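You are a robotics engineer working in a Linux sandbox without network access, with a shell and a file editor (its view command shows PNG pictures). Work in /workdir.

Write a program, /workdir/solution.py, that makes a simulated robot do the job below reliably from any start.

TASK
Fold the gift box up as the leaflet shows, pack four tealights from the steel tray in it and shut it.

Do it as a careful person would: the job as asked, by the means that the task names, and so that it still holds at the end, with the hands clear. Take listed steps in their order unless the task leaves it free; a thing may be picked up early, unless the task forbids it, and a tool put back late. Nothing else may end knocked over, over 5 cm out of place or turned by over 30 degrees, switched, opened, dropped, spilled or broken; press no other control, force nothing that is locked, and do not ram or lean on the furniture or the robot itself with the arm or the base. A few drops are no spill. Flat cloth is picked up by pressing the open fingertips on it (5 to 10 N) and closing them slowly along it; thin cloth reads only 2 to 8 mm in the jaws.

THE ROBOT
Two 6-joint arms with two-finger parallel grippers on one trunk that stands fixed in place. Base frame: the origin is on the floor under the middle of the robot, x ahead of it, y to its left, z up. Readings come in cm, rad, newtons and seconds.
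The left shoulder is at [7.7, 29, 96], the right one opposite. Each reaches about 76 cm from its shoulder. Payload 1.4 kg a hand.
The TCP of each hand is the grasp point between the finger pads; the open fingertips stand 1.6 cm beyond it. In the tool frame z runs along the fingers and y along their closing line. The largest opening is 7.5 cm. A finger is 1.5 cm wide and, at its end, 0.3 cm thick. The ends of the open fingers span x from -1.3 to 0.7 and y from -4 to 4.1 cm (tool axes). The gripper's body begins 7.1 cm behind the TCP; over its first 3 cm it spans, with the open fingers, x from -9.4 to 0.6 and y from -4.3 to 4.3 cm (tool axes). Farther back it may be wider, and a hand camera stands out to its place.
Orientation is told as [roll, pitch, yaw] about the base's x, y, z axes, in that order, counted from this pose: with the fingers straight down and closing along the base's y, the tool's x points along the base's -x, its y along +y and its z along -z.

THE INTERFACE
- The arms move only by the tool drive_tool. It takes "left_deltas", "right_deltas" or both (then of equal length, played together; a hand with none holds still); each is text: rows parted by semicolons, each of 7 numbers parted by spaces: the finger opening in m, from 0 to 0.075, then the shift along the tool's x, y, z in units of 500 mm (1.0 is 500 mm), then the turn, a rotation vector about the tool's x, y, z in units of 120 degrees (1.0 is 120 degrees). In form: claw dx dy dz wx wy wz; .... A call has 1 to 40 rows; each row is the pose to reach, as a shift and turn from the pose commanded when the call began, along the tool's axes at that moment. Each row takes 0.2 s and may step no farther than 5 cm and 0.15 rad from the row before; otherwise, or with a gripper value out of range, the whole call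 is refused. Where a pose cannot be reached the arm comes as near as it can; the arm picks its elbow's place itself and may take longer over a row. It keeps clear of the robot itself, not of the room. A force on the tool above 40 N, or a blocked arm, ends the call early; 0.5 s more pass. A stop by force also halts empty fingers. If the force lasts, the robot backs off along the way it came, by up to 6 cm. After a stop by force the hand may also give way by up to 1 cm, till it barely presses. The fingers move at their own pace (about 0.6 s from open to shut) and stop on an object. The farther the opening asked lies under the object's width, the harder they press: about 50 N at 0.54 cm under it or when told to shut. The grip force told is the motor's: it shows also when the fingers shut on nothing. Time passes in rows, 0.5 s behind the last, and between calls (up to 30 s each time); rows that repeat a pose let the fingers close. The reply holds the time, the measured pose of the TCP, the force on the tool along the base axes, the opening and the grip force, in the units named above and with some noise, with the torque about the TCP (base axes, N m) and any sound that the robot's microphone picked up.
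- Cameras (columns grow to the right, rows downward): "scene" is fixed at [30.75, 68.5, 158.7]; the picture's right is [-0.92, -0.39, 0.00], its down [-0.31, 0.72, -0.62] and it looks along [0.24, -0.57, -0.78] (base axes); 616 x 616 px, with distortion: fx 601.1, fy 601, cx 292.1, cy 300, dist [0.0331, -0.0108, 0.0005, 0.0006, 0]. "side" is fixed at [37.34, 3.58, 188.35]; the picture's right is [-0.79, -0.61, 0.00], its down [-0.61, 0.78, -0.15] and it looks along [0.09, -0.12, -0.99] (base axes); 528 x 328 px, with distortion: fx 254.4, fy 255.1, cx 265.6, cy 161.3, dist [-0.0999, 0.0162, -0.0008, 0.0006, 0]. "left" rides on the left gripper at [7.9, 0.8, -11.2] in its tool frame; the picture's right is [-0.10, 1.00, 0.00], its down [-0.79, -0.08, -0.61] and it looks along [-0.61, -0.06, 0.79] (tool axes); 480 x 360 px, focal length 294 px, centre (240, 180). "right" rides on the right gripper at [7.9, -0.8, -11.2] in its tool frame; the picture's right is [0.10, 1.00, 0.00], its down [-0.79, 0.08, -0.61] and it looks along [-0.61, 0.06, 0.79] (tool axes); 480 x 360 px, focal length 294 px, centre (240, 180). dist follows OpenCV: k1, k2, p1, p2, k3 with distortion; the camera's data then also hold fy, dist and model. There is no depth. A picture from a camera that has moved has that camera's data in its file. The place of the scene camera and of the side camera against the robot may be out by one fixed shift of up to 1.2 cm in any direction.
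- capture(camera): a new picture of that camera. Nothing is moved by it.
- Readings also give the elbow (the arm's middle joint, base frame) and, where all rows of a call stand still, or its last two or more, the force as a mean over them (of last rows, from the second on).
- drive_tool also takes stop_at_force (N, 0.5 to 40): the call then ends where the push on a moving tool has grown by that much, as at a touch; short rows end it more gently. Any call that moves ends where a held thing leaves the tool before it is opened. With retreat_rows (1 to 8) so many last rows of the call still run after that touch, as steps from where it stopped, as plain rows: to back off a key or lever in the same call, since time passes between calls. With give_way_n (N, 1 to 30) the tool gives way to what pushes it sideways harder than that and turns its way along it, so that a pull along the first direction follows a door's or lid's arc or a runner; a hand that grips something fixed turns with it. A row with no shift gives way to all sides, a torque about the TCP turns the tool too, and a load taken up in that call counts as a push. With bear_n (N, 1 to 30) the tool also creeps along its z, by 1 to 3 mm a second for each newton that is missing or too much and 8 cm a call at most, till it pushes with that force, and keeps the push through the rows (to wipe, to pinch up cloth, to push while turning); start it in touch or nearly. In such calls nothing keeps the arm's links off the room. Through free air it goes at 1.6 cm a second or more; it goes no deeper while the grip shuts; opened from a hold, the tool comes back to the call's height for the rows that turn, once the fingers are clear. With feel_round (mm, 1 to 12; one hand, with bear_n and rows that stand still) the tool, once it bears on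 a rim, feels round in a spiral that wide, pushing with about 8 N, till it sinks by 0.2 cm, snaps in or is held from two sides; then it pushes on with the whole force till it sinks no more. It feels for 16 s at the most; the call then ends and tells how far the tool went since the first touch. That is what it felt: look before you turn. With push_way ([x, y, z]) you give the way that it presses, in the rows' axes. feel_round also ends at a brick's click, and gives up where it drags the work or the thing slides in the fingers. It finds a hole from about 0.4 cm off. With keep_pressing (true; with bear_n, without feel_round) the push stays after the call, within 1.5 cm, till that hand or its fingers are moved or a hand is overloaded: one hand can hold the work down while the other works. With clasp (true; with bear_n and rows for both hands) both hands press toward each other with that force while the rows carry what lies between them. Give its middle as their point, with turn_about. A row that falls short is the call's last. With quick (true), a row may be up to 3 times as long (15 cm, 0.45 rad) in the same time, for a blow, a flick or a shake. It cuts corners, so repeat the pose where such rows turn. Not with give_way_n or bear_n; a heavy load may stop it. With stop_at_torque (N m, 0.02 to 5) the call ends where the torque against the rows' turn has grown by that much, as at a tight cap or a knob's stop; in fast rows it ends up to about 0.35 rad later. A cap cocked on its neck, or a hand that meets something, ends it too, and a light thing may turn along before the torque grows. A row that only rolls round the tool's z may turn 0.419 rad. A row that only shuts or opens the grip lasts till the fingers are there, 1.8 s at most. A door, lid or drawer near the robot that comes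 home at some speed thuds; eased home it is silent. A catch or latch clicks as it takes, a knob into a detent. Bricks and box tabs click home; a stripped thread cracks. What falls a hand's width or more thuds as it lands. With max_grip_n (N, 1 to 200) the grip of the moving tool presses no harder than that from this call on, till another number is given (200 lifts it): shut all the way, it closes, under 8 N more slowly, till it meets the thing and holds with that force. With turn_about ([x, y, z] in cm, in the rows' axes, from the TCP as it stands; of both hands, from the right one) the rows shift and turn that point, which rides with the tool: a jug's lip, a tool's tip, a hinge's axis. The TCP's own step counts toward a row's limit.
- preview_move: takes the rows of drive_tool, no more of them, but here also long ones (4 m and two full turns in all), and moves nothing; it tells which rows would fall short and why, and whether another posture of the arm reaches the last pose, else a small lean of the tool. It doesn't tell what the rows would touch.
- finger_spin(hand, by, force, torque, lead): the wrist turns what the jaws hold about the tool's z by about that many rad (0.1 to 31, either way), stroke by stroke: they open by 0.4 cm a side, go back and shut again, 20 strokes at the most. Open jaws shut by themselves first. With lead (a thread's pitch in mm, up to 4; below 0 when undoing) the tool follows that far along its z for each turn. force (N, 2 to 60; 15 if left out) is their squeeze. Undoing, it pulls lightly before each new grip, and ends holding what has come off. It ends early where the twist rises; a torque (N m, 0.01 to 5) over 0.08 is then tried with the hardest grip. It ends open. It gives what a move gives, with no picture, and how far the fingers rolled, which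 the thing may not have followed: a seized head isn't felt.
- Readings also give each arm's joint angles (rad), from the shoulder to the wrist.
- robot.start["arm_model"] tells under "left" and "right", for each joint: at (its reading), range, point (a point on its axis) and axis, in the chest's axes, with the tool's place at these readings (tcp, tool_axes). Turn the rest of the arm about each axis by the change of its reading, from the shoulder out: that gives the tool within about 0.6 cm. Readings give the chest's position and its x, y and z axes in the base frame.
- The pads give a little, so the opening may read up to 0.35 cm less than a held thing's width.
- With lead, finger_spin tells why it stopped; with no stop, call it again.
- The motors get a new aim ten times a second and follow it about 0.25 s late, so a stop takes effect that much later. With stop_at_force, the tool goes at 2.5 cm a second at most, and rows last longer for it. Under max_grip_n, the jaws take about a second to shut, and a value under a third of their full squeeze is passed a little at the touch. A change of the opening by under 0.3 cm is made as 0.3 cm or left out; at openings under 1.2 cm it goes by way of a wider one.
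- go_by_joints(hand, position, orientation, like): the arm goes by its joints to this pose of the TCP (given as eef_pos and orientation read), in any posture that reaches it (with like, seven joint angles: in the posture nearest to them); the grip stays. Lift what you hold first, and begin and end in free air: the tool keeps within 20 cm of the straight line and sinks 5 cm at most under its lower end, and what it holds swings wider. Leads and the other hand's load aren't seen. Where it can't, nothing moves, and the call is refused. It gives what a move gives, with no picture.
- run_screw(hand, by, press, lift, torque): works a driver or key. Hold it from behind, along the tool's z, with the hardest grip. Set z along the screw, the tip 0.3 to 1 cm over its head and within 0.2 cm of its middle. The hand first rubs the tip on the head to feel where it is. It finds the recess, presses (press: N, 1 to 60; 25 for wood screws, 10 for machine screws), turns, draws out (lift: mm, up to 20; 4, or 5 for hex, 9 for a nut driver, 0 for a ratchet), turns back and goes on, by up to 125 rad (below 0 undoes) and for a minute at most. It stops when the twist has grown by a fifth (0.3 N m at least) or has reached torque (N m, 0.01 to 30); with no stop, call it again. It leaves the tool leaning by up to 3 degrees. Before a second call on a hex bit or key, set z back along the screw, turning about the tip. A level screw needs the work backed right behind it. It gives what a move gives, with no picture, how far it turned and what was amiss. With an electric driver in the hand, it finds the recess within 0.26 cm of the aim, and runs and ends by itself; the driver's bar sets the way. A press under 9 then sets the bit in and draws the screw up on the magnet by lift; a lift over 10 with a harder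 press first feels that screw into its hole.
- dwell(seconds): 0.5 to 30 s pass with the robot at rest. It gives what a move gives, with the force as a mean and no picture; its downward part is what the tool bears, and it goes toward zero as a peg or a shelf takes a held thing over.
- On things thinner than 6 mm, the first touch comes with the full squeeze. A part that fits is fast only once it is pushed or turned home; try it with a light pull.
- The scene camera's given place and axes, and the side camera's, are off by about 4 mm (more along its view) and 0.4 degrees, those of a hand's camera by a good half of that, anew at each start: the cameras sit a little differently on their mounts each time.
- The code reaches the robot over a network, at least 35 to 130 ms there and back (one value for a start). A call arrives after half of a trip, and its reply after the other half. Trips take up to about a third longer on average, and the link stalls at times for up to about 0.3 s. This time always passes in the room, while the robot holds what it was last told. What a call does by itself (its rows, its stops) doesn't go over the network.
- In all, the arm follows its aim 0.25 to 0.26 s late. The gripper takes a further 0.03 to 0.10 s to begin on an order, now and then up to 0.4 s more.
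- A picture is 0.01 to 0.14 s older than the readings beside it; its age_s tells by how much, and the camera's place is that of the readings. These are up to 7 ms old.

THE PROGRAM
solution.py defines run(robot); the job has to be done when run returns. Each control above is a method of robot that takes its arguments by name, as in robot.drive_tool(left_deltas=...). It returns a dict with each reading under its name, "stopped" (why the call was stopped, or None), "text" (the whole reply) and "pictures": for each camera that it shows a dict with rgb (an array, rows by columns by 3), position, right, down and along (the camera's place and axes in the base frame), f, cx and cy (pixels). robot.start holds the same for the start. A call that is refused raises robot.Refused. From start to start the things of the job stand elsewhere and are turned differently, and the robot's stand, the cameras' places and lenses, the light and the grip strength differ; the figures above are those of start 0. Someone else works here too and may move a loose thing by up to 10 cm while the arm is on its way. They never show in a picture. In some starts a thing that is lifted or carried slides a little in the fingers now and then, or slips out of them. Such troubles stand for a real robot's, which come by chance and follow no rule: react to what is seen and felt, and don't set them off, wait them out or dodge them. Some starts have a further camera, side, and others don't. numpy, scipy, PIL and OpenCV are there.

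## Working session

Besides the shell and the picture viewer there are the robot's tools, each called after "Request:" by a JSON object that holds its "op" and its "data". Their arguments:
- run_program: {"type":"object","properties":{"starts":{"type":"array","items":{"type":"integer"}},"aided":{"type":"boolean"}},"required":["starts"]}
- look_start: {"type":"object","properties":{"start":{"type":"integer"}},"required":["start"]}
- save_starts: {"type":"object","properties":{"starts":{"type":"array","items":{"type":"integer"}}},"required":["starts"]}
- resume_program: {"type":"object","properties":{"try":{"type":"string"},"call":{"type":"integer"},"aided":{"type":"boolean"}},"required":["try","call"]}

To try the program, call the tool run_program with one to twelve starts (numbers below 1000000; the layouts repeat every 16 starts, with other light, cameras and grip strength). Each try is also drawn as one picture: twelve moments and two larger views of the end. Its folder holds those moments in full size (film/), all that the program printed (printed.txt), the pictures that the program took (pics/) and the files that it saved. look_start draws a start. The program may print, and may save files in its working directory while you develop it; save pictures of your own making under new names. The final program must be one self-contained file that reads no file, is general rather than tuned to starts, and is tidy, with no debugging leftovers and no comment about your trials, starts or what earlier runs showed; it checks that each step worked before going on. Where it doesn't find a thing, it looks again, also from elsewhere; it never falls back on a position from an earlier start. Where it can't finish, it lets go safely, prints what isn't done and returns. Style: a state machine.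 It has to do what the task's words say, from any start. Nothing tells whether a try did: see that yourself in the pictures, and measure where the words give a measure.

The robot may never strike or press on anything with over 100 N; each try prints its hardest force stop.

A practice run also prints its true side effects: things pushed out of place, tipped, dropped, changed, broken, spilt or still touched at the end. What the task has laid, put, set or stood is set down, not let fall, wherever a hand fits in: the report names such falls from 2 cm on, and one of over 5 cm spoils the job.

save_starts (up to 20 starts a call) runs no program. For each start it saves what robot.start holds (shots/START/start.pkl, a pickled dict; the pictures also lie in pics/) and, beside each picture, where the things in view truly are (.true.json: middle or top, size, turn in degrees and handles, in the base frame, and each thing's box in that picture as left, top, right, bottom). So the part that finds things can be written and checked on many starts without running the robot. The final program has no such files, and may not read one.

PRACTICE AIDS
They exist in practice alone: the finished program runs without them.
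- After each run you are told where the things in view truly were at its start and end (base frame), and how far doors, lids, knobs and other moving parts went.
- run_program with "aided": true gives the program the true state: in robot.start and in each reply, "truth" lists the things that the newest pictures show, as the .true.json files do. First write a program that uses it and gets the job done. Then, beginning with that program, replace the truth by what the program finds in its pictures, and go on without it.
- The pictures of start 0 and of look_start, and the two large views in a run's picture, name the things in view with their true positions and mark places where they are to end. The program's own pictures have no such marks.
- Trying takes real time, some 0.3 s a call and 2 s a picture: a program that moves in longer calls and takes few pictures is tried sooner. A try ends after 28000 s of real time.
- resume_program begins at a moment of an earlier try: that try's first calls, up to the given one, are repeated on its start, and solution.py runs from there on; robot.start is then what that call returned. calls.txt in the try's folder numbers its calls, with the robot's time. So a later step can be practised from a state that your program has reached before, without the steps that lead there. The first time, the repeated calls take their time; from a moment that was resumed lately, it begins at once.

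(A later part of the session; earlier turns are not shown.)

```bash
cd /workdir && wc -l src/*.py && ls runs | tail -15 && cat tr.sh && cat src/f_folding.py
```

```text
   174 src/a_geometry.py
   123 src/b_box.py
   241 src/c_pictures.py
   309 src/d_belief.py
   306 src/e_arms.py
   468 src/f_folding.py
   243 src/g_packing.py
   298 src/h_job.py
  2162 total
093_start4
093_start5
093_start6
093_start8
094_start2
095_start2
096_start2
097_start10
097_start12
097_start14
097_start4
097_start5
097_start6
097_start8
097_start9
#!/bin/bash
# tr.sh run_dir from to [grep -v pattern]
awk -v a=$2 -v b=$3 '{n=substr($1,2)+0; if(n>=a&&n<=b) print}' /workdir/runs/$1/trace.txt | grep -vE "${4:-settle|go_by}" | sed 's/^\[\([0-9]*\)\] [0-9]* /\1 /; s/ | *$//' | cut -c1-150


# ---------------------------------------------------------------- deeds of the hands

PRESS = 19  # with which the inner finger holds the card down


def side_of(name):
    """Of a hinge, along the box's x; of a hand, along the robot's y."""
    return 1 if name.endswith(("+", "left")) else -1


def raised(stop, height, speed=2.5):
    return Stop(shift(z=height) @ stop.tip, stop.gap, speed=speed)


def backed_off(stop, distance, speed=2.5):
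    return Stop(stop.tip @ shift(z=-distance), stop.gap, speed=speed)


def clearance(spheres, others):
    distances = np.linalg.norm(spheres[0][:, None] - others[0], axis=2)
    return (distances - spheres[1][:, None] - others[1]).min()


class Hands(Body):
    """What the hands can do to the card, the tray and the tealights."""

    HOVER = (3, 8.5)  # over a crease: clear of a standing wall, and near enough to see it well

    def __init__(self, robot):
        super().__init__(robot)
        self.parked, self.holding = set(), set()
        self.work_place = self.tray = self.tray_home = self.taken_from = None

    # -- getting about

    def look(self, hand, *viewpoints):
        """Bring the belief up to date with the hand's camera, from where it is and from further
        viewpoints: card that is seen edge on leaves much in doubt. Returns the last picture."""
        self.belief.loosen(1.5, *HINGES)
        self.belief.expect_shift(0.3, 0.7)
        views = [self.view(hand)]
        for stop in viewpoints:
            self.move(hand, stop)
            views.append(self.view(hand))
        if not self.belief.see(*views):
            raise Lost("the box is not where it was")
        if self.work_place is not None and not self.box_is_at(self.work_place, 6):
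            raise Failed("the box has left its place")
        return views[-1]

    def box_is_at(self, place, tolerance):
        distance, angle = apart(self.belief.box, place)
        return distance < tolerance and np.degrees(angle) < 3 * tolerance

    def rise(self, hand):
        arm = self.arms[hand]
        tops = [apply(m, PANELS[name].corners)[:, 2].max() for name, m in self.belief.poses().items()]
        lack = max(self.belief.table + 11, max(tops) + 4) - arm.aimed_tip[2, 3]
        self.holding.discard(hand)
        if lack > 1:
            self.move(hand, Stop(arm.aimed_tip), Stop(shift(z=lack) @ arm.aimed_tip))

    def park(self, hand):
        if hand not in self.parked:
            self.rise(hand)
            aside = 42 if hand == "left" else -35
            self.swing(hand, pose(attitude(0), (30, aside, self.belief.table + 24)))
            self.parked.add(hand)

    def approach(self, hand, tip, gap=None):
        """Bring a hand over its work; the other one makes way, unless it holds the box."""
        for other in set(HANDS) - {hand} - self.holding:
            self.park(other)
        self.rise(hand)
        self.parked.discard(hand)
        here = self.arms[hand].aimed_tip
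        if self.holding and abs(here[0, 3] - tip[0, 3]) > 7:  # round the other hand
            self.swing(hand, self.arms[hand].reaching((here + tip)[:3, 3] / 2 + (0, 8 * side_of(hand), 2), 0))
        self.swing(hand, tip)
        if gap is not None:
            self.move(hand, Stop(tip, gap), max_grip_n=200)

    def let_go(self, hand):
        arm = self.arms[hand]
        if hand not in self.parked:
            arm.extra, arm.gap = np.zeros(6), arm.opening
            self.move(hand, Stop(arm.tip, min(7.5, arm.opening + 2), speed=1))
            self.rise(hand)

    # -- raising a panel with one hand

    def nick(self, cut, length, angle):
        """Start a crease in a panel that lies nearly flat. With one finger in the crease and one on the
        table, the hand closes until the panel is a strut between them; then it tilts and takes it along."""
        arm, lifted = cut.arm, min(1, max(0, angle) / 6)
        first, last = 3.15 - length - 0.5 * lifted, 0.22 - length / 2

        def level(opening, z=-0.3, press=15, speed=0.5):
            middle = np.interp(opening, (length, length + 1.2), (last, first))
            return cut.stop((middle - 3.75, z), 3.5, OUTER, 7.5, (0, -press), speed, opening, 0)

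        def tilted(tilt, less):
            return cut.stop(foot, -tilt, INNER, gap, (0, -PRESS), 0.5, gap - less)

        self.move(arm.hand, level(7.5, 1 + 1.7 * lifted, 0, 2))
        self.settle(arm.hand, 0.2)
        with suppress(Stopped):  # the edge may snap off the finger with a jolt
            self.move(arm.hand, level(7.5, press=0, speed=0.8), *map(level, np.linspace(7.5, length, 12)),
                      level(length), max_grip_n=35)
            foot, gap = cut.where(INNER), arm.opening
            most = next((tilt for tilt in (44, 40, 36, 32) if arm.posture(tilted(tilt + 3, 0).tip)[1] < 0.1), 30)
            self.move(arm.hand, tilted(-2, 0.35), tilted(4, 0.35), tilted(12, 0.7), tilted(most, 0.7))
        self.release(cut)

    def release(self, cut):
        """Open, so that the panel springs back, and draw the hand out."""
        arm, foot, lean = cut.arm, cut.where(INNER), cut.lean
        arm.gap = arm.opening
        free = cut.stop(foot + (0, 0.6), max(lean, -15), INNER, 7, speed=1)
        self.move(arm.hand, cut.stop(foot, lean, INNER, arm.gap, (0, -6), 1),
                  cut.stop(foot, lean, INNER, 7, (0, -4), 0.6), free, backed_off(free, 5),
                  cut.stop(self.HOVER, gap=7.5), max_grip_n=200)

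    def scoop(self, cut, length, angle, end, seconds):
        """The outer finger takes a raised edge, the inner one climbs the panel's face as they
        close, until the panel stands between them. The hand then turns it on to `end`."""
        arm, depth = cut.arm, length * sin(angle)

        def forked(fold, off=0.0, press=None, speed=0.3):
            gap = min(length * cos(fold) + 0.3, (depth * cos(fold) + CARD) / sin(fold)) + 1.6 * off
            press = np.interp(fold, (25, 60), (16, 5)) if press is None else press
            return cut.stop(on_panels([fold], [length]) - (off, depth), 0, OUTER, min(gap, 7.5), (0, -press),
                            speed, min(gap, 7.5) - 0.3 * (fold > angle), 0)

        def gripped(fold, gap=0.0, speed=0.6):
            return cut.stop(on_panels([fold], [length - depth], 0), 90 - fold, gap=gap, force=(0, -3), speed=speed)

        self.move(arm.hand, raised(forked(angle, 1.1, 0), depth + 1, 2))
        self.settle(arm.hand)
        folds = [fold for fold in (13, 16, 20, 24, 28, 33, 40, 50, 62, 75) if fold > angle + 1]
        self.move(arm.hand, raised(forked(angle, 1.1, 0), -0.4, 0.8), forked(angle, 1.1, 8, 1),
                  forked(angle, 0.2, 8), forked(angle), *[forked(fold) for fold in folds if fold < 40], max_grip_n=45)
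        if arm.squeeze > 3 or angle > 25:
            self.move(arm.hand, *[forked(fold) for fold in folds if fold >= 40], gripped(90, speed=0.3))
            end = next((fold for fold in range(end, 105, -5) if arm.posture(gripped(fold + 3).tip)[1] < 0.1), 105)
            way = np.linspace(90, end, 4)
            with suppress(Stopped):  # the ears may bar the last of the way
                self.move(arm.hand, *[gripped(fold) for fold in way])
            self.wait(seconds)
            self.move(arm.hand, *[gripped(fold, speed=1) for fold in way[-2::-1]])
        arm.gap = arm.opening
        free = Stop(arm.tip, 7, speed=1)
        self.move(arm.hand, raised(free, 0.3, 1), raised(free, 6), cut.stop(self.HOVER, gap=7.5), max_grip_n=200)

    def flatten(self, cut, length, angle, seconds):
        """Lay a standing panel over on the card, so that it springs back to about upright."""
        hand, inside = cut.arm.hand, min(4.8, 6.6 - length * cos(angle))
        self.move(hand, cut.stop((inside, length * sin(angle) + 1.3), 0, INNER, 7.5, speed=2))
        self.settle(hand)
        self.move(hand, cut.stop((inside, -0.4), 0, INNER, 7.5, speed=0.8),
                  cut.stop((inside, -0.4), 0, INNER, 7.5, (0, -10), 1, share=0.5))
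        foot = cut.where(INNER)
        start = foot[0] + length * cos(angle - 5)
        stops = [cut.stop(foot, -tilt, INNER, gap, (push, -PRESS - push / 4), 0.6) for tilt, gap, push in zip(
            (5, 19, 32, 34, 34), np.linspace(start, 1.5, 5), (0, 0, 2, 6, 8))]
        with suppress(Stopped):
            self.move(hand, cut.stop(foot, 0, INNER, 7.5, (0, -PRESS), 1), *stops, max_grip_n=25)
        self.wait(seconds)
        self.release(cut)

    def fold_up(self, cut, length, enough, end=140, seconds=4):
        """Fold a panel, round after round, until it stays at `enough`.
        Card springs back, so it is turned as far as `end` and held there for some `seconds`."""
        hand, hinge, belief, flattened = cut.arm.hand, cut.hinge, self.belief, 0
        ears = [name for name in HINGES if PANELS[name].parent == hinge]
        for attempt in range(8):
            if self.keep_place(2.2) or not attempt:
                self.approach(hand, cut.stop((2, 14)).tip, 7.5)
                self.look(hand)
                self.look(hand, cut.stop((-3.5, 8.5)))
            angle = belief.angles[hinge]
            if angle >= enough or flattened >= 2 and angle > enough - 8:
                return
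            if angle < 14:
                belief.expect_fold(hinge, angle + 14, angle)
                self.nick(cut, length, angle)
            elif angle < 54:
                belief.expect_fold(hinge, 0.5 * end, angle)
                self.scoop(cut, length, angle, end, seconds)
            else:
                belief.expect_fold(hinge, 89, angle)
                for ear in ears:  # they meet the floor and are bent back
                    belief.expect_angle(ear, belief.angles[ear] - 16, 12)
                self.flatten(cut, length, angle, 15 if ears else 4)
                flattened += 1
            self.look(hand, cut.stop((-3.5, 8.5)))
            if belief.angles[hinge] >= enough:
                return
        raise Failed(f"the {hinge} does not stay up")

    def wall_section(self, arm, hinge):
        return Section(arm, hinge, -5.5, [(2, 0)])

    def right_wall(self, hand, hinge):
        """Push a side wall that has sagged outward back past the upright."""
        cut = self.wall_section(self.arms[hand], hinge)
        edge = -WALL * cos(min(90, self.belief.angles[hinge]))

        def stop(x, z, speed=2.5):
            return cut.stop((x, z), 0, OUTER, 4, speed=speed)

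        self.approach(hand, stop(edge - 1.5, 11).tip, 4)
        self.belief.expect_fold(hinge, 85)
        self.move(hand, stop(edge - 1.5, 7), stop(edge - 1.5, 3.2), stop(edge - 0.5, 3.2))
        self.trace(hand, [stop(-0.2, 3.2, 1)], [stop(0.5, 3.2, 1)])
        self.wait(5)
        self.move(hand, stop(-1.7, 3.2, 1), stop(-1.7, 10))
        self.look(hand, cut.stop((-4, 10)))

    # -- moving and holding the box

    def keep_place(self, tolerance):
        """Bring the box back to where it is worked on, if it has strayed. Returns whether it had."""
        place = self.work_place
        if place is None or self.box_is_at(place, tolerance) and self.belief.box[0, 3] > min(place[0, 3] - 1, 39):
            return False
        self.work_place = None
        try:
            self.carry(place)
        finally:
            self.work_place = place
        if not self.box_is_at(place, 3):
            raise Failed("the box has not come to its place")
        return True

    def carry(self, goal):
        """Take the box by a standing side wall and slide it to a place."""
        belief = self.belief
        for holder in list(self.holding):
            self.let_go(holder)

        def cost(cut):
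            there = goal @ inverse(belief.box) @ cut.stop((0, 1.8)).tip
            return cut.awkwardness + cut.arm.awkwardness(there) + 0.05 * abs(cut.along - 2)

        cut = min((Section(arm, hinge, along, [(0, 0)]) for arm in self.arms.values()
                   for hinge in ("side+", "side-") if belief.angles[hinge] > 50
                   for along in (-4, 0, 4)), key=cost)
        hand, arm = cut.arm.hand, cut.arm
        self.approach(hand, cut.stop((0, 10)).tip, 4)
        self.look(hand)
        fold = belief.angles[cut.hinge]
        grasp = cut.stop(on_panels([fold], [1.7], 0), gap=4 + 4 * abs(cos(fold)), speed=1.5)
        self.move(hand, raised(grasp, 7), raised(grasp, 4), grasp)
        self.settle(hand)
        self.grip(hand, 0, 40)
        if arm.opening > 0.8:
            raise Failed("the side wall is not between the fingers")
        held, end = inverse(arm.tip) @ belief.box, Stop(goal @ inverse(belief.box) @ grasp.tip, 0)
        try:
            self.move(hand, raised(Stop(grasp.tip), 0.3), raised(end, 0.3, 1.5), end, through=False)
            self.settle(hand)
        finally:
            belief.expect_box(arm.tip @ held, 1.0, 4)
            belief.loosen(3, cut.hinge)
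        self.move(hand, Stop(end.tip, grasp.gap), Stop(end.tip), raised(Stop(end.tip), 9))
        self.look(hand)

    def hold_floor(self, hand, busy):
        """Press the floor down with shut fingers, leaning away from the other hand's `busy` poses."""
        arm, belief = self.arms[hand], self.belief
        other = next(a for a in self.arms.values() if a is not arm)
        taken = [np.concatenate(part) for part in zip(
            *[belief.arm_spheres(other.hand, other.posture(tip)[0]) for tip in busy])]
        card = np.vstack([apply(m, PANELS[name].samples) for name, m in belief.poses().items()])
        card = card[card[:, 2] > belief.table + 1]
        choices = []
        for x, roll, toward, lean in product((-3, 0, 3), (-90, -45, 0, 45, 90), range(-60, 61, 30), (20, 35)):
            point = apply(belief.box, (x, 6, 0.2))
            tip = pose(attitude(arm.bearing(point) + roll, lean, toward - roll), point)
            q, shortfall = arm.posture(tip)
            centres, radii = belief.arm_spheres(hand, q)
            room = min(clearance((centres[1:], radii[1:]), (card, 0)),
                       (centres[3:, 2] - radii[3:]).min() - belief.table)
            choices.append((min(clearance((centres, radii), taken), 4) + 2 * min(room, 1.5)
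                            - 5 * shortfall - 0.02 * lean - 0.005 * abs(roll), inverse(belief.box) @ tip))
        grasp = max(choices, key=lambda choice: choice[0])[1]
        self.approach(hand, shift(z=11) @ belief.box @ grasp, 0)
        self.look(hand)
        tip = belief.box @ grasp
        self.move(hand, Stop(shift(z=8) @ tip), Stop(shift(z=2) @ tip), Stop(tip, speed=1),
                  Stop(tip, force=(0, 0, -22)))
        self.holding.add(hand)

    def hold_front(self, hand):
        """Take the rolled front wall between the fingers."""
        cut = Section(self.arms[hand], "front")
        self.approach(hand, cut.stop((0.33, 10)).tip, 4)
        self.look(hand)
        self.move(hand, cut.stop((0.33, 8), gap=4), cut.stop((0.33, 1.5), gap=4))
        self.settle(hand)
        grasp = cut.stop((0.33, 1.5))
        self.move(hand, grasp, grasp, cut.stop((0.33, 1.5), force=(0, -5)), max_grip_n=30)
        self.belief.expect_shift(0.3, 1.5)
        self.holding.add(hand)

    # -- the ears

    def ear_stop(self, arm, hinge, fold, off=0.0):
        """A fingertip low on an ear's outer face, where the side wall bears the push best."""
        belief, side, end = self.belief, side_of(hinge), -1 if "front" in hinge else 1
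        ear = panel_poses(belief.box, {**belief.angles, hinge: fold})[hinge]
        length = np.ptp(PANELS[hinge].corners[:, 1])
        point = apply(ear, (side * (HALF_WIDTH + 1), end * (EAR_CREASE + 0.7 * length), -off))
        point[2] = belief.table + 1.2
        outward, away, bearing = azimuth(-ear[:3, 2]), azimuth(end * belief.box[:3, 1]), arm.bearing(point)
        wanted = wrap(away - bearing) + (wrap(outward - away) if fold > 90 else 0)
        yaw = bearing + np.clip(wanted, -108, 108)
        lean = np.interp(fold, (110, 135), (0, 22)) * sin(min(90, 1.5 * abs(bearing + wanted - yaw)))
        gap = np.interp(fold, (100, 120), (4, 0))
        finger = np.sign(side * belief.box[:3, 0] @ attitude(away)[:, 1])
        return Stop(pose(attitude(yaw, lean, outward + 180 - yaw), point) @ shift(-0.7, -finger * gap / 2),
                    gap, speed=1.5)

    def over_end(self, hand, hinge):
        """A viewpoint that shows one end of the box from aslant."""
        point = apply(self.belief.box, (0, -9 if "front" in hinge else 9, 2))
        return Stop(self.arms[hand].viewpoint(point, 27), speed=4)

    def fold_ear(self, hand, hinge, enough):
        """Sweep an ear inward, far past its place, until it stays at `enough`."""
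        arm, belief = self.arms[hand], self.belief

        def stop(fold, off=0.0):
            return self.ear_stop(arm, hinge, fold, off)

        self.approach(hand, raised(stop(belief.angles[hinge], 1.5), 10).tip, 4)
        belief.expect_fold(hinge, belief.angles[hinge], -30)
        self.look(hand)
        for end in (155, 162, 166):
            angle = belief.angles[hinge]
            if angle >= enough:
                return
            belief.expect_fold(hinge, 85, angle)
            belief.loosen(6, PANELS[hinge].parent)
            self.move(hand, raised(stop(angle, 1.5), 8), raised(stop(angle, 1.5), 5), stop(angle, 1.5))
            self.settle(hand)
            folds = [fold for fold in (15, 40, 65, 90, 112, 134, end) if fold > angle + 5]
            self.trace(hand, *[[stop(fold - 10), stop(fold)] for fold in folds], [stop(end)])
            self.wait(8)
            self.move(hand, stop(end - 20), stop(115), stop(95), raised(stop(95), 9))
            self.look(hand, self.over_end(hand, hinge))
        if belief.angles[hinge] < enough:
            raise Failed(f"the {hinge} does not stay in")

    # -- the double front wall

    # Pairs of the front wall's angle and the roll over its rim, as the three creases share them
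    # when the inner wall is pushed from below and from above.
    SWEEP_WAY = ((15, 4), (35, 7), (55, 10), (72, 12), (86, 14), (90, 20), (90, 30), (90, 45), (88, 62), (86, 80),
                 (85, 100))
    TUCK_WAY = ((62, 28), (74, 38), (78, 55), (79, 75), (81, 95), (83, 113), (85, 130))

    def front_angles(self):
        angles = self.belief.angles
        return angles["front"], angles["rim"] + angles["inner"]

    def expect_front(self, *pairs):
        self.belief.guesses = [{"front": front, "rim": 0.5 * roll, "inner": 0.5 * roll} for front, roll in pairs]
        self.belief.loosen(5, "front ear+", "front ear-", "side+", "side-")
        self.belief.expect_shift(0.4, 1.5)

    def lift_front(self, hand):
        """Press a pad against the inner wall's end and take it up along, so that it stays off the table.
        The crease that is bent first stays the softer one, so those of the rim are spared."""
        cut = Section(self.arms[hand], "front")
        self.approach(hand, cut.stop((-6, 11)).tip, 7.5)
        self.look(hand)

        def at_end(fold, force, off=0.0, speed=1.0):
            point = on_panels([fold], [WALL + RIM + INNER_WALL + off], -CARD / 2)
            return cut.stop(point, 3 + 0.7 * fold, OUTER, 7.5, force, speed)

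        self.expect_front((8, 0), (0, 0), (20, 5))
        self.move(hand, raised(at_end(0, (0, 0), 1.2), 2.5, 2))
        self.settle(hand)
        self.move(hand, at_end(0, (0, -5), 1.2), at_end(0, (1, -5), speed=0.6), *[at_end(0, (7, -15))] * 2,
                  at_end(0, (7, -2)), at_end(16, (7, -1.5)), at_end(36, (5.5, 0)))
        self.wait(2)
        self.move(hand, at_end(22, (3, 0)), at_end(22, (0, 0), 2), raised(at_end(22, (0, 0), 2), 6))
        self.look(hand, cut.stop((-12, 9)))

    def sweep_stop(self, cut, front, roll):
        lean = np.interp(front + roll, (150, 200), (55, 30))
        push = np.interp(front + roll, (84, 100, 110, 160), (1.5, 4, 7.5, 5)) * heading(front + 0.7 * roll + 90)
        return cut.stop(on_inner_wall(front, roll, np.interp(front + roll, (84, 104), (3.4, 2.7))), lean, OUTER, 7.5, push, 1.5)

    def sweep_front(self, hand):
        """Slide a finger under the inner wall's end and sweep the whole front up and over."""
        cut = Section(self.arms[hand], "front")
        self.approach(hand, cut.stop((-6, 11)).tip, 7.5)
        self.look(hand)

        def under(x, z, force=(0, 0), speed=1.0):
            return cut.stop((x, z), 55, OUTER, 7.5, force, speed)

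        front = self.front_angles()[0]
        self.expect_front((55, 45), (55, 15), (front, 0), (25, 25), (70, 60), (55, 85))
        self.move(hand, under(-12.5, 5, speed=3), under(-11.5, 1.2, speed=1.5))
        self.settle(hand)
        self.move(hand, under(-11.5, 0.25, (0, -4)))
        self.trace(hand, [under(-9.5, 0.25, (2, -4))], [under(-8.4, 0.25, (2, -4))], limit=3)
        self.trace(hand, *[[self.sweep_stop(cut, *pair)] for pair in self.SWEEP_WAY], limit=5)
        self.wait(3)
        self.move(hand, cut.stop(on_inner_wall(78, 70, 2.8), 45, OUTER, 7.5, speed=1.5),
                  cut.stop(on_inner_wall(55, 45, 3.5, 2), 45, OUTER, 7.5), cut.stop((-8, 13), gap=7.5))
        self.look(hand, cut.stop((0, 13)))

    def tuck_front(self, hand):
        """Roll the inner wall down with one finger while the other backs the front wall,
        then squeeze the two walls together at their feet, so that the tabs take."""
        cut = Section(self.arms[hand], "front")
        self.approach(hand, cut.stop((-5, 14)).tip, 5)
        self.look(hand)
        start = self.front_angles()

        def astride(front, roll, off=0.2, push=2.0):
            lean = np.interp(roll, (55, 80, 97, 113, 130), (50, 40, 30, 20, 12))
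            point, outward = on_inner_wall(front, roll, 3.6, off), heading(front - 90)
            gap = ((point - [0, CARD / 2]) @ outward - CARD / 2) / (outward @ [cos(lean), sin(lean)])
            gap = np.clip(gap, 4.5 if roll < 95 else 3.3, 7.5)
            return cut.stop(point, lean, INNER, gap, push * heading(min(front + roll + 100, 265)), 1 if push else 2)

        def at_foot(z, gap, force, lean=0, x=-0.1):
            return cut.stop((x, z), lean, OUTER, gap, force, 1)

        self.expect_front((90, 180), (53, 86), (70, 60), (50, 50), (70, 115), start)
        self.move(hand, astride(*start, 3, 0), astride(*start, 1, 0))
        self.settle(hand)
        self.trace(hand, *[[astride(*pair)] for pair in self.TUCK_WAY if pair[1] > min(start[1] + 5, 110)],
                   *[[at_foot(z, 3.3, (0, -2), 5, -0.3)] for z in (1.8, 0.9, 0.3, 0.2)], limit=6.5)
        for gap in (2.4, 1.8, 1.2, 0):
            self.move(hand, *[at_foot(0.35, gap, (1, -1))] * 2)
        self.trace(hand, *[[at_foot(0.35, 0, (2, 0), x=0.4)]] * 2, limit=6)
        self.move(hand, cut.stop((0.4, 1), gap=3, speed=1.5), cut.stop((0.4, 11), gap=3))
        self.look(hand, cut.stop((-7, 12)))

    def press_front_home(self, hand):
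        """Press on top of the rolled wall, harder and harder, until both tabs have clicked."""
        arm, box = self.arms[hand], self.belief.box
        point = apply(box, (0, -8.2, 5.2))
        yaw = min((azimuth(sign * box[:3, 1]) for sign in (1, -1)),
                  key=lambda yaw: abs(wrap(yaw - arm.bearing(point))))

        def over(height, press=0, speed=1.5):
            return Stop(pose(attitude(yaw), point + (0, 0, height)) @ shift(0.3), 0, (0, 0, -press), speed)

        self.approach(hand, over(7).tip, 0)
        self.expect_front((90, 180), (60, 110))
        self.move(hand, over(1))
        self.settle(hand)
        for press in (6, 12, 16, 20, 24):
            if self.clicks < 2:
                self.move(hand, over(0, press))
        self.move(hand, over(0), over(6))
        self.look(hand, Section(arm, "front").stop((-7, 12)))
```

```bash
cd /workdir && cat src/e_arms.py && cat src/b_box.py
```

```text
# ---------------------------------------------------------------- moving the arms

STIFFNESS = np.array([80, 80, 80, 12, 10, 10.0])  # of the joints, N m per rad
DEAD_BAND = np.array([0.007, 0.024, 0.0165, 0.021, 0.021, 0.015])  # from their friction, rad
SAG = np.array([0, 0.0045, 0.002, 0, 0, 0])  # under the arm's weight, rad
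WRIST = (-4.4, 0, -18.3)  # seen from the fingertips
NEAR_LIMIT, RIGHT_LIMIT = 25, -38.5  # for the wrist: the chest is in the way, and maybe a shelf


class Stop:
    """A place on a hand's way: the tip's pose, the opening, and the force to push with
    at a point that lies `aside` along the fingers' closing line."""

    def __init__(self, tip, gap=None, force=(0, 0, 0), speed=2.5, aside=0.0):
        self.tip, self.gap, self.speed = tip, gap, speed
        self.force = np.r_[force, np.cross(aside * tip[:3, 1], force)]


class Arm:
    """Turns ways of the true fingertips into commands that allow for the joints' offsets,
    friction and softness."""

    def __init__(self, hand, chain, belief, reply):
        self.hand, self.chain, self.belief = hand, chain, belief
        self.read(reply)
        self.restart()

    def restart(self):
        self.command = self.chain.tip(self.joints)
        self.aim, self.lead = self.joints.copy(), np.zeros(6)
        self.gap, self.force, self.extra = self.opening, np.zeros(6), np.zeros(6)

    def read(self, reply):
        self.joints = np.array(reply[self.hand + "_joint angles"])[JOINTS]
        self.opening = reply[self.hand + "_finger_gap"]
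        self.squeeze = reply[self.hand + "_grip_force"]

    @property
    def tip(self):
        return self.belief.true_tip(self.hand, self.joints)

    @property
    def aimed_tip(self):
        return self.belief.true_tip(self.hand, self.aim)

    def solve(self, tip, near=None):
        """The joint readings at which the true fingertips stand at a pose."""
        offsets, tip = self.belief.offsets(self.hand), shift(*-self.belief.arm_shift(self.hand)) @ tip
        low, high = self.chain.limits.T + offsets + [[0.06], [-0.06]]
        low[2], high[3] = 0.7 + offsets[2], 1.42 + offsets[3]
        start = self.chain.guess(tip) if near is None else near + offsets
        return self.chain.solve(tip, start, low, high) - offsets

    def posture(self, tip):
        """The joint readings for a pose, and how far short of it they fall."""
        q = self.solve(tip)
        distance, angle = apart(tip, self.belief.true_tip(self.hand, q))
        return q, distance + 10 * angle

    def bearing(self, point):
        return azimuth(point - self.chain.points[0])

    def radius(self, point):
        return np.linalg.norm((point - self.chain.points[0])[:2])

    def awkwardness(self, *tips):
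        total = 0
        for tip in tips:
            q, shortfall = self.posture(tip)
            total += (shortfall + 0.3 * abs(q[5]) + 0.004 * (self.radius(tip[:3, 3]) - 36) ** 2
                      + np.maximum(0, (NEAR_LIMIT, RIGHT_LIMIT) - apply(tip, WRIST)[:2]).sum())
        return total

    def reaching(self, point, lean, offset=shift()):
        """A pose at a point, with the camera toward the shoulder as far as the wrist has room."""
        for turn in range(0, 111, 10):
            tip = pose(attitude(self.bearing(point) - min(turn, 80), lean + max(0, turn - 80) / 5), point) @ offset
            if apply(tip, WRIST)[1] > RIGHT_LIMIT:
                break
        return tip

    def viewpoint(self, point, distance):
        """A pose from which the hand's camera sees a point well clear of the fingers."""
        return self.reaching(point, np.clip(3 * (self.radius(point) - 42), 0, 35),
                             shift(distance * sin(23) - 7.9, 0, 12.8 - distance * cos(23)))

    def steps(self, stops):
        """Joint aims, openings and forces, one for each row."""
        tip, q, gap, force, steps = self.aimed_tip, self.aim, self.gap, self.force, []
        for stop in stops:
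            end_gap = gap if stop.gap is None else stop.gap
            distance, angle = apart(tip, stop.tip)
            count = int(np.ceil(max(distance / stop.speed, angle / min(0.13, 0.1 * stop.speed),
                                    abs(end_gap - gap) / 2.5,
                                    np.linalg.norm(stop.force[:3] - force[:3]) / 4, 0.1) - 0.05))
            for i in range(1, count + 1):
                share = i / count
                q = self.solve(between(tip, stop.tip, share), q)
                steps.append((q, gap + share * (end_gap - gap), force + share * (stop.force - force)))
            tip, gap, force = stop.tip, end_gap, stop.force
        return steps

    def command_for(self, q, lead, force):
        torque = self.chain.jacobian(q).T @ (force + self.extra) / 100
        low, high = self.chain.limits.T + [[0.005], [-0.005]]
        return self.chain.tip(np.clip(q + lead - SAG + torque / STIFFNESS, low, high))

    def commands(self, steps):
        """Lead each joint by its dead band in the way that it has to go."""
        rows, lack = [], (self.aim - self.joints) * (not self.force.any())
        for q, gap, force in steps:
            rate = np.clip((q - self.aim + lack) / 0.003, -1, 1)
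            self.lead = rate * DEAD_BAND + (1 - np.abs(rate)) * self.lead * 0.7
            lack = 0.6 * lack
            self.aim, self.gap, self.force = q, gap, force
            rows.append((self.command_for(q, self.lead, force), gap))
        return rows

    def text_for(self, rows):
        """The rows (tip pose, opening) as drive_tool takes them."""
        origin, lines = TIP @ inverse(self.command), []
        for self.command, gap in rows:
            delta = origin @ self.command @ inverse(TIP)
            numbers = np.r_[np.clip(gap, 0, 7.5) / 100, delta[:3, 3] / 50,
                            rotation_vector(delta[:3, :3]) / np.radians(120)]
            lines.append(" ".join(f"{n:.6f}" for n in numbers))
        return "; ".join(lines)

    def insist(self, limit):
        """Push harder from now on, by what would take up the tip's lag."""
        jacobian = self.chain.jacobian(self.joints)[:3]
        softness = jacobian / STIFFNESS @ jacobian.T / 100
        extra = self.extra[:3] + 0.5 * np.linalg.solve(softness, (self.aimed_tip - self.tip)[:3, 3])
        self.extra[:3] = extra * limit / max(limit, np.linalg.norm(extra))

    def correction(self):
        """A row that takes up what the joints still lack of their aims."""
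        lack = self.aim - self.joints
        onward = np.sign(lack) * np.maximum(np.sign(lack) * self.lead + np.abs(lack), DEAD_BAND)
        self.lead = np.where(np.abs(lack) > 0.003, np.clip(onward, -2 * DEAD_BAND, 2 * DEAD_BAND),
                             0.5 * self.lead)
        return [(self.command_for(self.aim, self.lead, self.force), self.gap)]


class Stopped(Failed):
    """A move that the robot cut short."""


class Body:
    """The robot: both arms and the cameras."""

    def __init__(self, robot):
        self.robot = robot
        start = robot.start
        chest = pose(np.array(start["chest axes"]).T, start["chest position"])
        chains = {hand: Chain(start["arm_model"][hand], chest) for hand in HANDS}
        self.belief = Belief(chains)
        self.arms = {hand: Arm(hand, chains[hand], self.belief, start) for hand in HANDS}
        self.fixed_cameras = [name for name in start["pictures"] if name not in HANDS]
        self.clicks = 0

    def call(self, control, **arguments):
        reply = getattr(self.robot, control)(**arguments)
        self.clicks += sum(sounds.count("click") for sounds in re.findall(r"heard: (.*)", reply["text"]))
        if "left_joint angles" in reply:
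            for arm in self.arms.values():
                arm.read(reply)
        return reply

    def view(self, name):
        picture = self.call("capture", camera=name)["pictures"][name]
        return View(name, picture, {hand: arm.joints for hand, arm in self.arms.items()},
                    {hand: arm.opening for hand, arm in self.arms.items()})

    def wait(self, seconds):
        self.call("dwell", seconds=seconds)

    def play(self, rows, through=True, **options):
        """Send rows (tip pose, opening) for one hand or both, split where they step too far."""
        length = max(len(r) for r in rows.values())
        rows = {hand: r + r[-1:] * (length - len(r)) for hand, r in rows.items()}
        last = {hand: self.arms[hand].command for hand in rows}
        fine = {hand: [] for hand in rows}
        to_tcp = inverse(TIP)
        for i in range(length):
            spans = [apart(last[hand] @ to_tcp, rows[hand][i][0] @ to_tcp) for hand in rows]
            parts = int(max(max(d / 4.7, a / 0.147) for d, a in spans)) + 1
            for hand in rows:
                tip, gap = rows[hand][i]
                fine[hand] += [(between(last[hand], tip, (k + 1) / parts), gap) for k in range(parts)]
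                last[hand] = tip
        done, count = 0, len(next(iter(fine.values())))
        while done < count:
            reply = self.call("drive_tool", **options, **{
                hand + "_deltas": self.arms[hand].text_for(fine[hand][done:done + 40])
                for hand in fine})
            stop = reply["stopped"] or ""
            shortfalls = [float(cm) + 10 * float(rad) for cm, rad in
                          re.findall(r"short by ([\d.]+) cm and ([\d.]+) rad", reply["text"])]
            if through and "held thing left" in stop:
                done += int(re.search(r"row (\d+)", stop)[1])
            elif stop or max(shortfalls, default=0) > 3:
                for hand in fine:
                    self.arms[hand].restart()
                raise Stopped(stop or "out of reach")
            else:
                done += 40
            if stop or shortfalls:  # the robot now counts from where the hands stand
                for hand in fine:
                    self.arms[hand].command = self.arms[hand].chain.tip(self.arms[hand].joints)
                if stop or done < count:
                    return self.play({hand: fine[hand][min(done, count - 1):] for hand in fine}, through, **options)

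    def move(self, hand, *stops, **options):
        self.move_both({hand: stops}, **options)

    def move_both(self, ways, **options):
        self.play({hand: self.arms[hand].commands(self.arms[hand].steps(stops))
                   for hand, stops in ways.items()}, **options)

    def trace(self, hand, *ways, limit=4):
        """Go along one list of stops after the other, pushing harder where the hand lags."""
        arm = self.arms[hand]
        for stops in ways:
            self.move(hand, *stops)
            arm.insist(limit)
        arm.extra = np.zeros(6)

    def grip(self, hand, gap, force=200):
        """Move the fingers alone, and wait until they are there."""
        arm = self.arms[hand]
        arm.gap = gap
        self.play({hand: [(arm.command, gap)]}, max_grip_n=force)

    def settle(self, hand, tolerance=0.25, tries=2):
        """Bring a hand that is in free air to where it was sent."""
        arm = self.arms[hand]
        for _ in range(tries):
            if apart(arm.tip, arm.aimed_tip)[0] < tolerance:
                break
            self.play({hand: arm.correction()})

    def swing(self, hand, tip):
        """Go by the joints; this also makes the robot's own aim known again."""
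        arm = self.arms[hand]
        q = arm.solve(tip)
        command = arm.chain.tip(q)
        tcp = command @ inverse(TIP)
        angles = Rotation.from_matrix(tcp[:3, :3] @ FINGERS_DOWN).as_euler("xyz")
        reply = self.call("go_by_joints", hand=hand, position=tcp[:3, 3].tolist(),
                          orientation=angles.tolist(), like=np.insert(q, 2, 0).tolist())
        if reply["stopped"]:
            arm.restart()
            raise Stopped(reply["stopped"])
        arm.command, arm.aim = command, q
        arm.lead, arm.force, arm.extra = np.zeros((3, 6))


OUTER, MIDDLE, INNER = -1, 0, 1  # of the two fingers, across a crease


class Section:
    """A hand that works in the upright plane across a crease, its fingers closing in that plane:
    x runs inward from the crease, z up from the table."""

    def __init__(self, arm, hinge, along=0.0, samples=((0, 0), (0, -35)), aside=0.0):
        """`samples` are pairs of x and lean that the hand will have to reach. It stands `aside`
        toward its camera, to keep the fingers' sloping sides off a wall."""
        self.arm, self.hinge, self.along, self.aside = arm, hinge, along, aside
        costs = {}
        for self.yaw in (90, -90):
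            costs[self.yaw] = arm.awkwardness(*[self.stop((x, 1), lean).tip for x, lean in samples])
        self.yaw = min(costs, key=costs.get)
        self.awkwardness = costs[self.yaw]

    @property
    def frame(self):
        panel = PANELS[self.hinge]
        inward = np.cross(panel.axis, [0, 0, 1])
        origin = panel.pivot * [1, 1, 0] + np.abs(panel.axis) * self.along
        return self.arm.belief.box @ pose(rz(azimuth(inward)), origin)

    @property
    def sense(self):
        return -np.sign(self.yaw)

    @property
    def lean(self):
        return np.degrees(np.arcsin(self.sense * self.arm.tip[2, 1]))

    def stop(self, point, lean=0.0, finger=MIDDLE, gap=0.0, force=(0, 0), speed=2.5,
             opening=None, share=1.0):
        """One finger at a point, the hand leaning outward. `opening` is asked for instead of
        `gap` to squeeze; with a `share` under 1 the other finger bears part of the force."""
        x, z = np.asarray(point) - finger * gap / 2 * np.array([cos(lean), sin(lean)])
        frame = self.frame
        tip = frame @ pose(ry(-lean) @ attitude(self.yaw), (x, self.aside * self.sense, z))
        return Stop(tip, gap if opening is None else opening, frame[:3, :3] @ [force[0], 0, force[1]],
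                    speed, finger * self.sense * share * gap / 2)

    def where(self, finger):
        """Where a finger has got to."""
        tip = inverse(self.frame) @ self.arm.tip
        return apply(tip, (0, finger * self.sense * self.arm.opening / 2, 0))[[0, 2]]


# ---------------------------------------------------------------- the box's cut
# Box frame: origin under the middle of the floor, y toward the lid, z up.
# Panels of the +x side end in "+", their mirror images in "-".

CARD = 0.26
HALF_WIDTH, HALF_LENGTH, EAR_CREASE = 8.15, 8.65, 8.32
WALL, RIM, INNER_WALL, LID, FLAP, WING = 4.77, 0.68, 4.68, 16.3, 3.83, 4.01


class Panel:
    """A convex piece of card, hinged on its parent; the outline lies in the flat blank."""

    def __init__(self, parent, pivot, axis, outline):
        self.parent = parent
        self.pivot = np.array([*pivot, CARD / 2])
        self.axis = np.array([*axis, 0.0])
        outline = np.array(outline, float)
        self.corners = np.c_[outline, np.zeros(len(outline))]
        sides = np.roll(outline, -1, 0) - outline
        outward = np.c_[sides[:, 1], -sides[:, 0], np.zeros(len(sides))]
        self.normals = np.vstack([outward, [0, 0, 1], [0, 0, -1]])
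        self.levels = np.r_[(outward[:, :2] * outline).sum(1), CARD, 0]
        samples, tangents = [], []
        for corner, side in zip(outline, sides):
            length = np.linalg.norm(side)
            count = max(1, int(length / 0.55))
            samples += [[*(corner + side * (i + 0.5) / count), 0] for i in range(count)]
            tangents += [[*(side / length), 0]] * count
        self.samples, self.tangents = np.array(samples), np.array(tangents)
        self.on_crease = (np.abs(np.cross(self.samples - self.pivot, self.axis)[:, 2]) < 1e-6) & bool(parent)


def cut_blank():
    def mirror(outline):
        return [(-x, y) for x, y in outline][::-1]

    def whole(half):
        return half + mirror(half)

    panels = {
        "floor": Panel(None, (0, 0), (1, 0), whole([(8.15, -8.65), (8.15, 8.65)])),
        "front": Panel("floor", (0, -8.65), (-1, 0), whole([(8.2, -13.42), (8.2, -8.65)])),
        "rim": Panel("front", (0, -13.42), (-1, 0), whole([(7.9, -14.1), (8.1, -13.42)])),
        "inner": Panel("rim", (0, -14.1), (-1, 0), whole([(7.55, -18.78), (7.85, -14.1)])),
        "back": Panel("floor", (0, 8.65), (1, 0), whole([(8.15, 8.65), (8.15, 13.42)])),
        "lid": Panel("back", (0, 13.42), (1, 0), whole([(7.65, 13.42), (7.65, 29.72)])),
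        "flap": Panel("lid", (0, 29.72), (1, 0), whole([(7.1, 29.72), (6.0, 33.55)])),
    }
    for s, tag in ((1, "+"), (-1, "-")):
        sided = list if s > 0 else mirror
        panels["side" + tag] = Panel("floor", (8.15 * s, 0), (0, -s), sided(
            [(8.15, -8.32), (12.9, -8.32), (12.9, 8.32), (8.15, 8.32)]))
        panels["front ear" + tag] = Panel("side" + tag, (0, -8.32), (-1, 0), sided(
            [(8.4, -14.3), (11.65, -14.3), (12.7, -12.3), (12.7, -8.32), (8.4, -8.32)]))
        panels["back ear" + tag] = Panel("side" + tag, (0, 8.32), (1, 0), sided(
            [(8.45, 8.32), (12.72, 8.32), (12.72, 11.9), (11.66, 13.78), (8.45, 13.78)]))
        panels["wing" + tag] = Panel("lid", (7.65 * s, 0), (0, -s), sided(
            [(7.65, 13.9), (8.95, 14.5), (10.0, 15.6), (10.85, 16.8), (11.66, 18.3),
             (11.66, 27.4), (7.65, 28.8)]))
    return panels


PANELS = cut_blank()
NAMES = list(PANELS)
HINGES = NAMES[1:]


def hangs_on(name, hinge):
    while name is not None and name != hinge:
        name = PANELS[name].parent
    return name is not None


PARENTS = np.array([NAMES.index(panel.parent or "floor") for panel in PANELS.values()])
MOVES_WITH = np.array([[hangs_on(name, hinge) for hinge in HINGES] for name in NAMES], float)


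def panel_poses(box, angles):
    poses = {}
    for name, panel in PANELS.items():
        if panel.parent is None:
            poses[name] = box
        else:
            fold = turn_about(panel.axis * np.radians(angles.get(name, 0.0)), panel.pivot)
            poses[name] = poses[panel.parent] @ fold
    return poses


def first_hits(poses, origin, directions):
    """For each ray the index of the first panel that it meets (or -1), and how far off."""
    depth, index = np.full(len(directions), 1e9), np.full(len(directions), -1)
    for i, (name, panel) in enumerate(PANELS.items()):
        local = inverse(poses[name])
        rate = directions @ local[:3, :3].T @ panel.normals.T
        rate[np.abs(rate) < 1e-9] = 1e-9
        crossing = (panel.levels - panel.normals @ apply(local, origin)) / rate
        enters = np.where(rate < 0, crossing, 0).max(1)
        leaves = np.where(rate > 0, crossing, 1e9).min(1)
        nearer = (enters < leaves) & (enters < depth)
        depth[nearer], index[nearer] = enters[nearer], i
    return index, depth


def heading(degrees):
    """In the upright plane across a crease (x inward, z up): where a panel folded so far points."""
    return np.array([-cos(degrees), sin(degrees)])


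def on_panels(folds, lengths, off=CARD / 2):
    """In that plane: the end of a row of panels, moved `off` the last one's outer face."""
    total = np.cumsum(folds)
    return [0, CARD / 2] + heading(total) @ lengths + off * heading(total[-1] - 90)


def on_inner_wall(front, roll, along, off=CARD / 2):
    rim = min(0.7 * roll, 85)
    return on_panels([front, rim, roll - rim], [WALL, RIM, along], off)


def on_lid(back, lid, along, off=CARD / 2):
    return on_panels([back, lid], [WALL, along], off)
```

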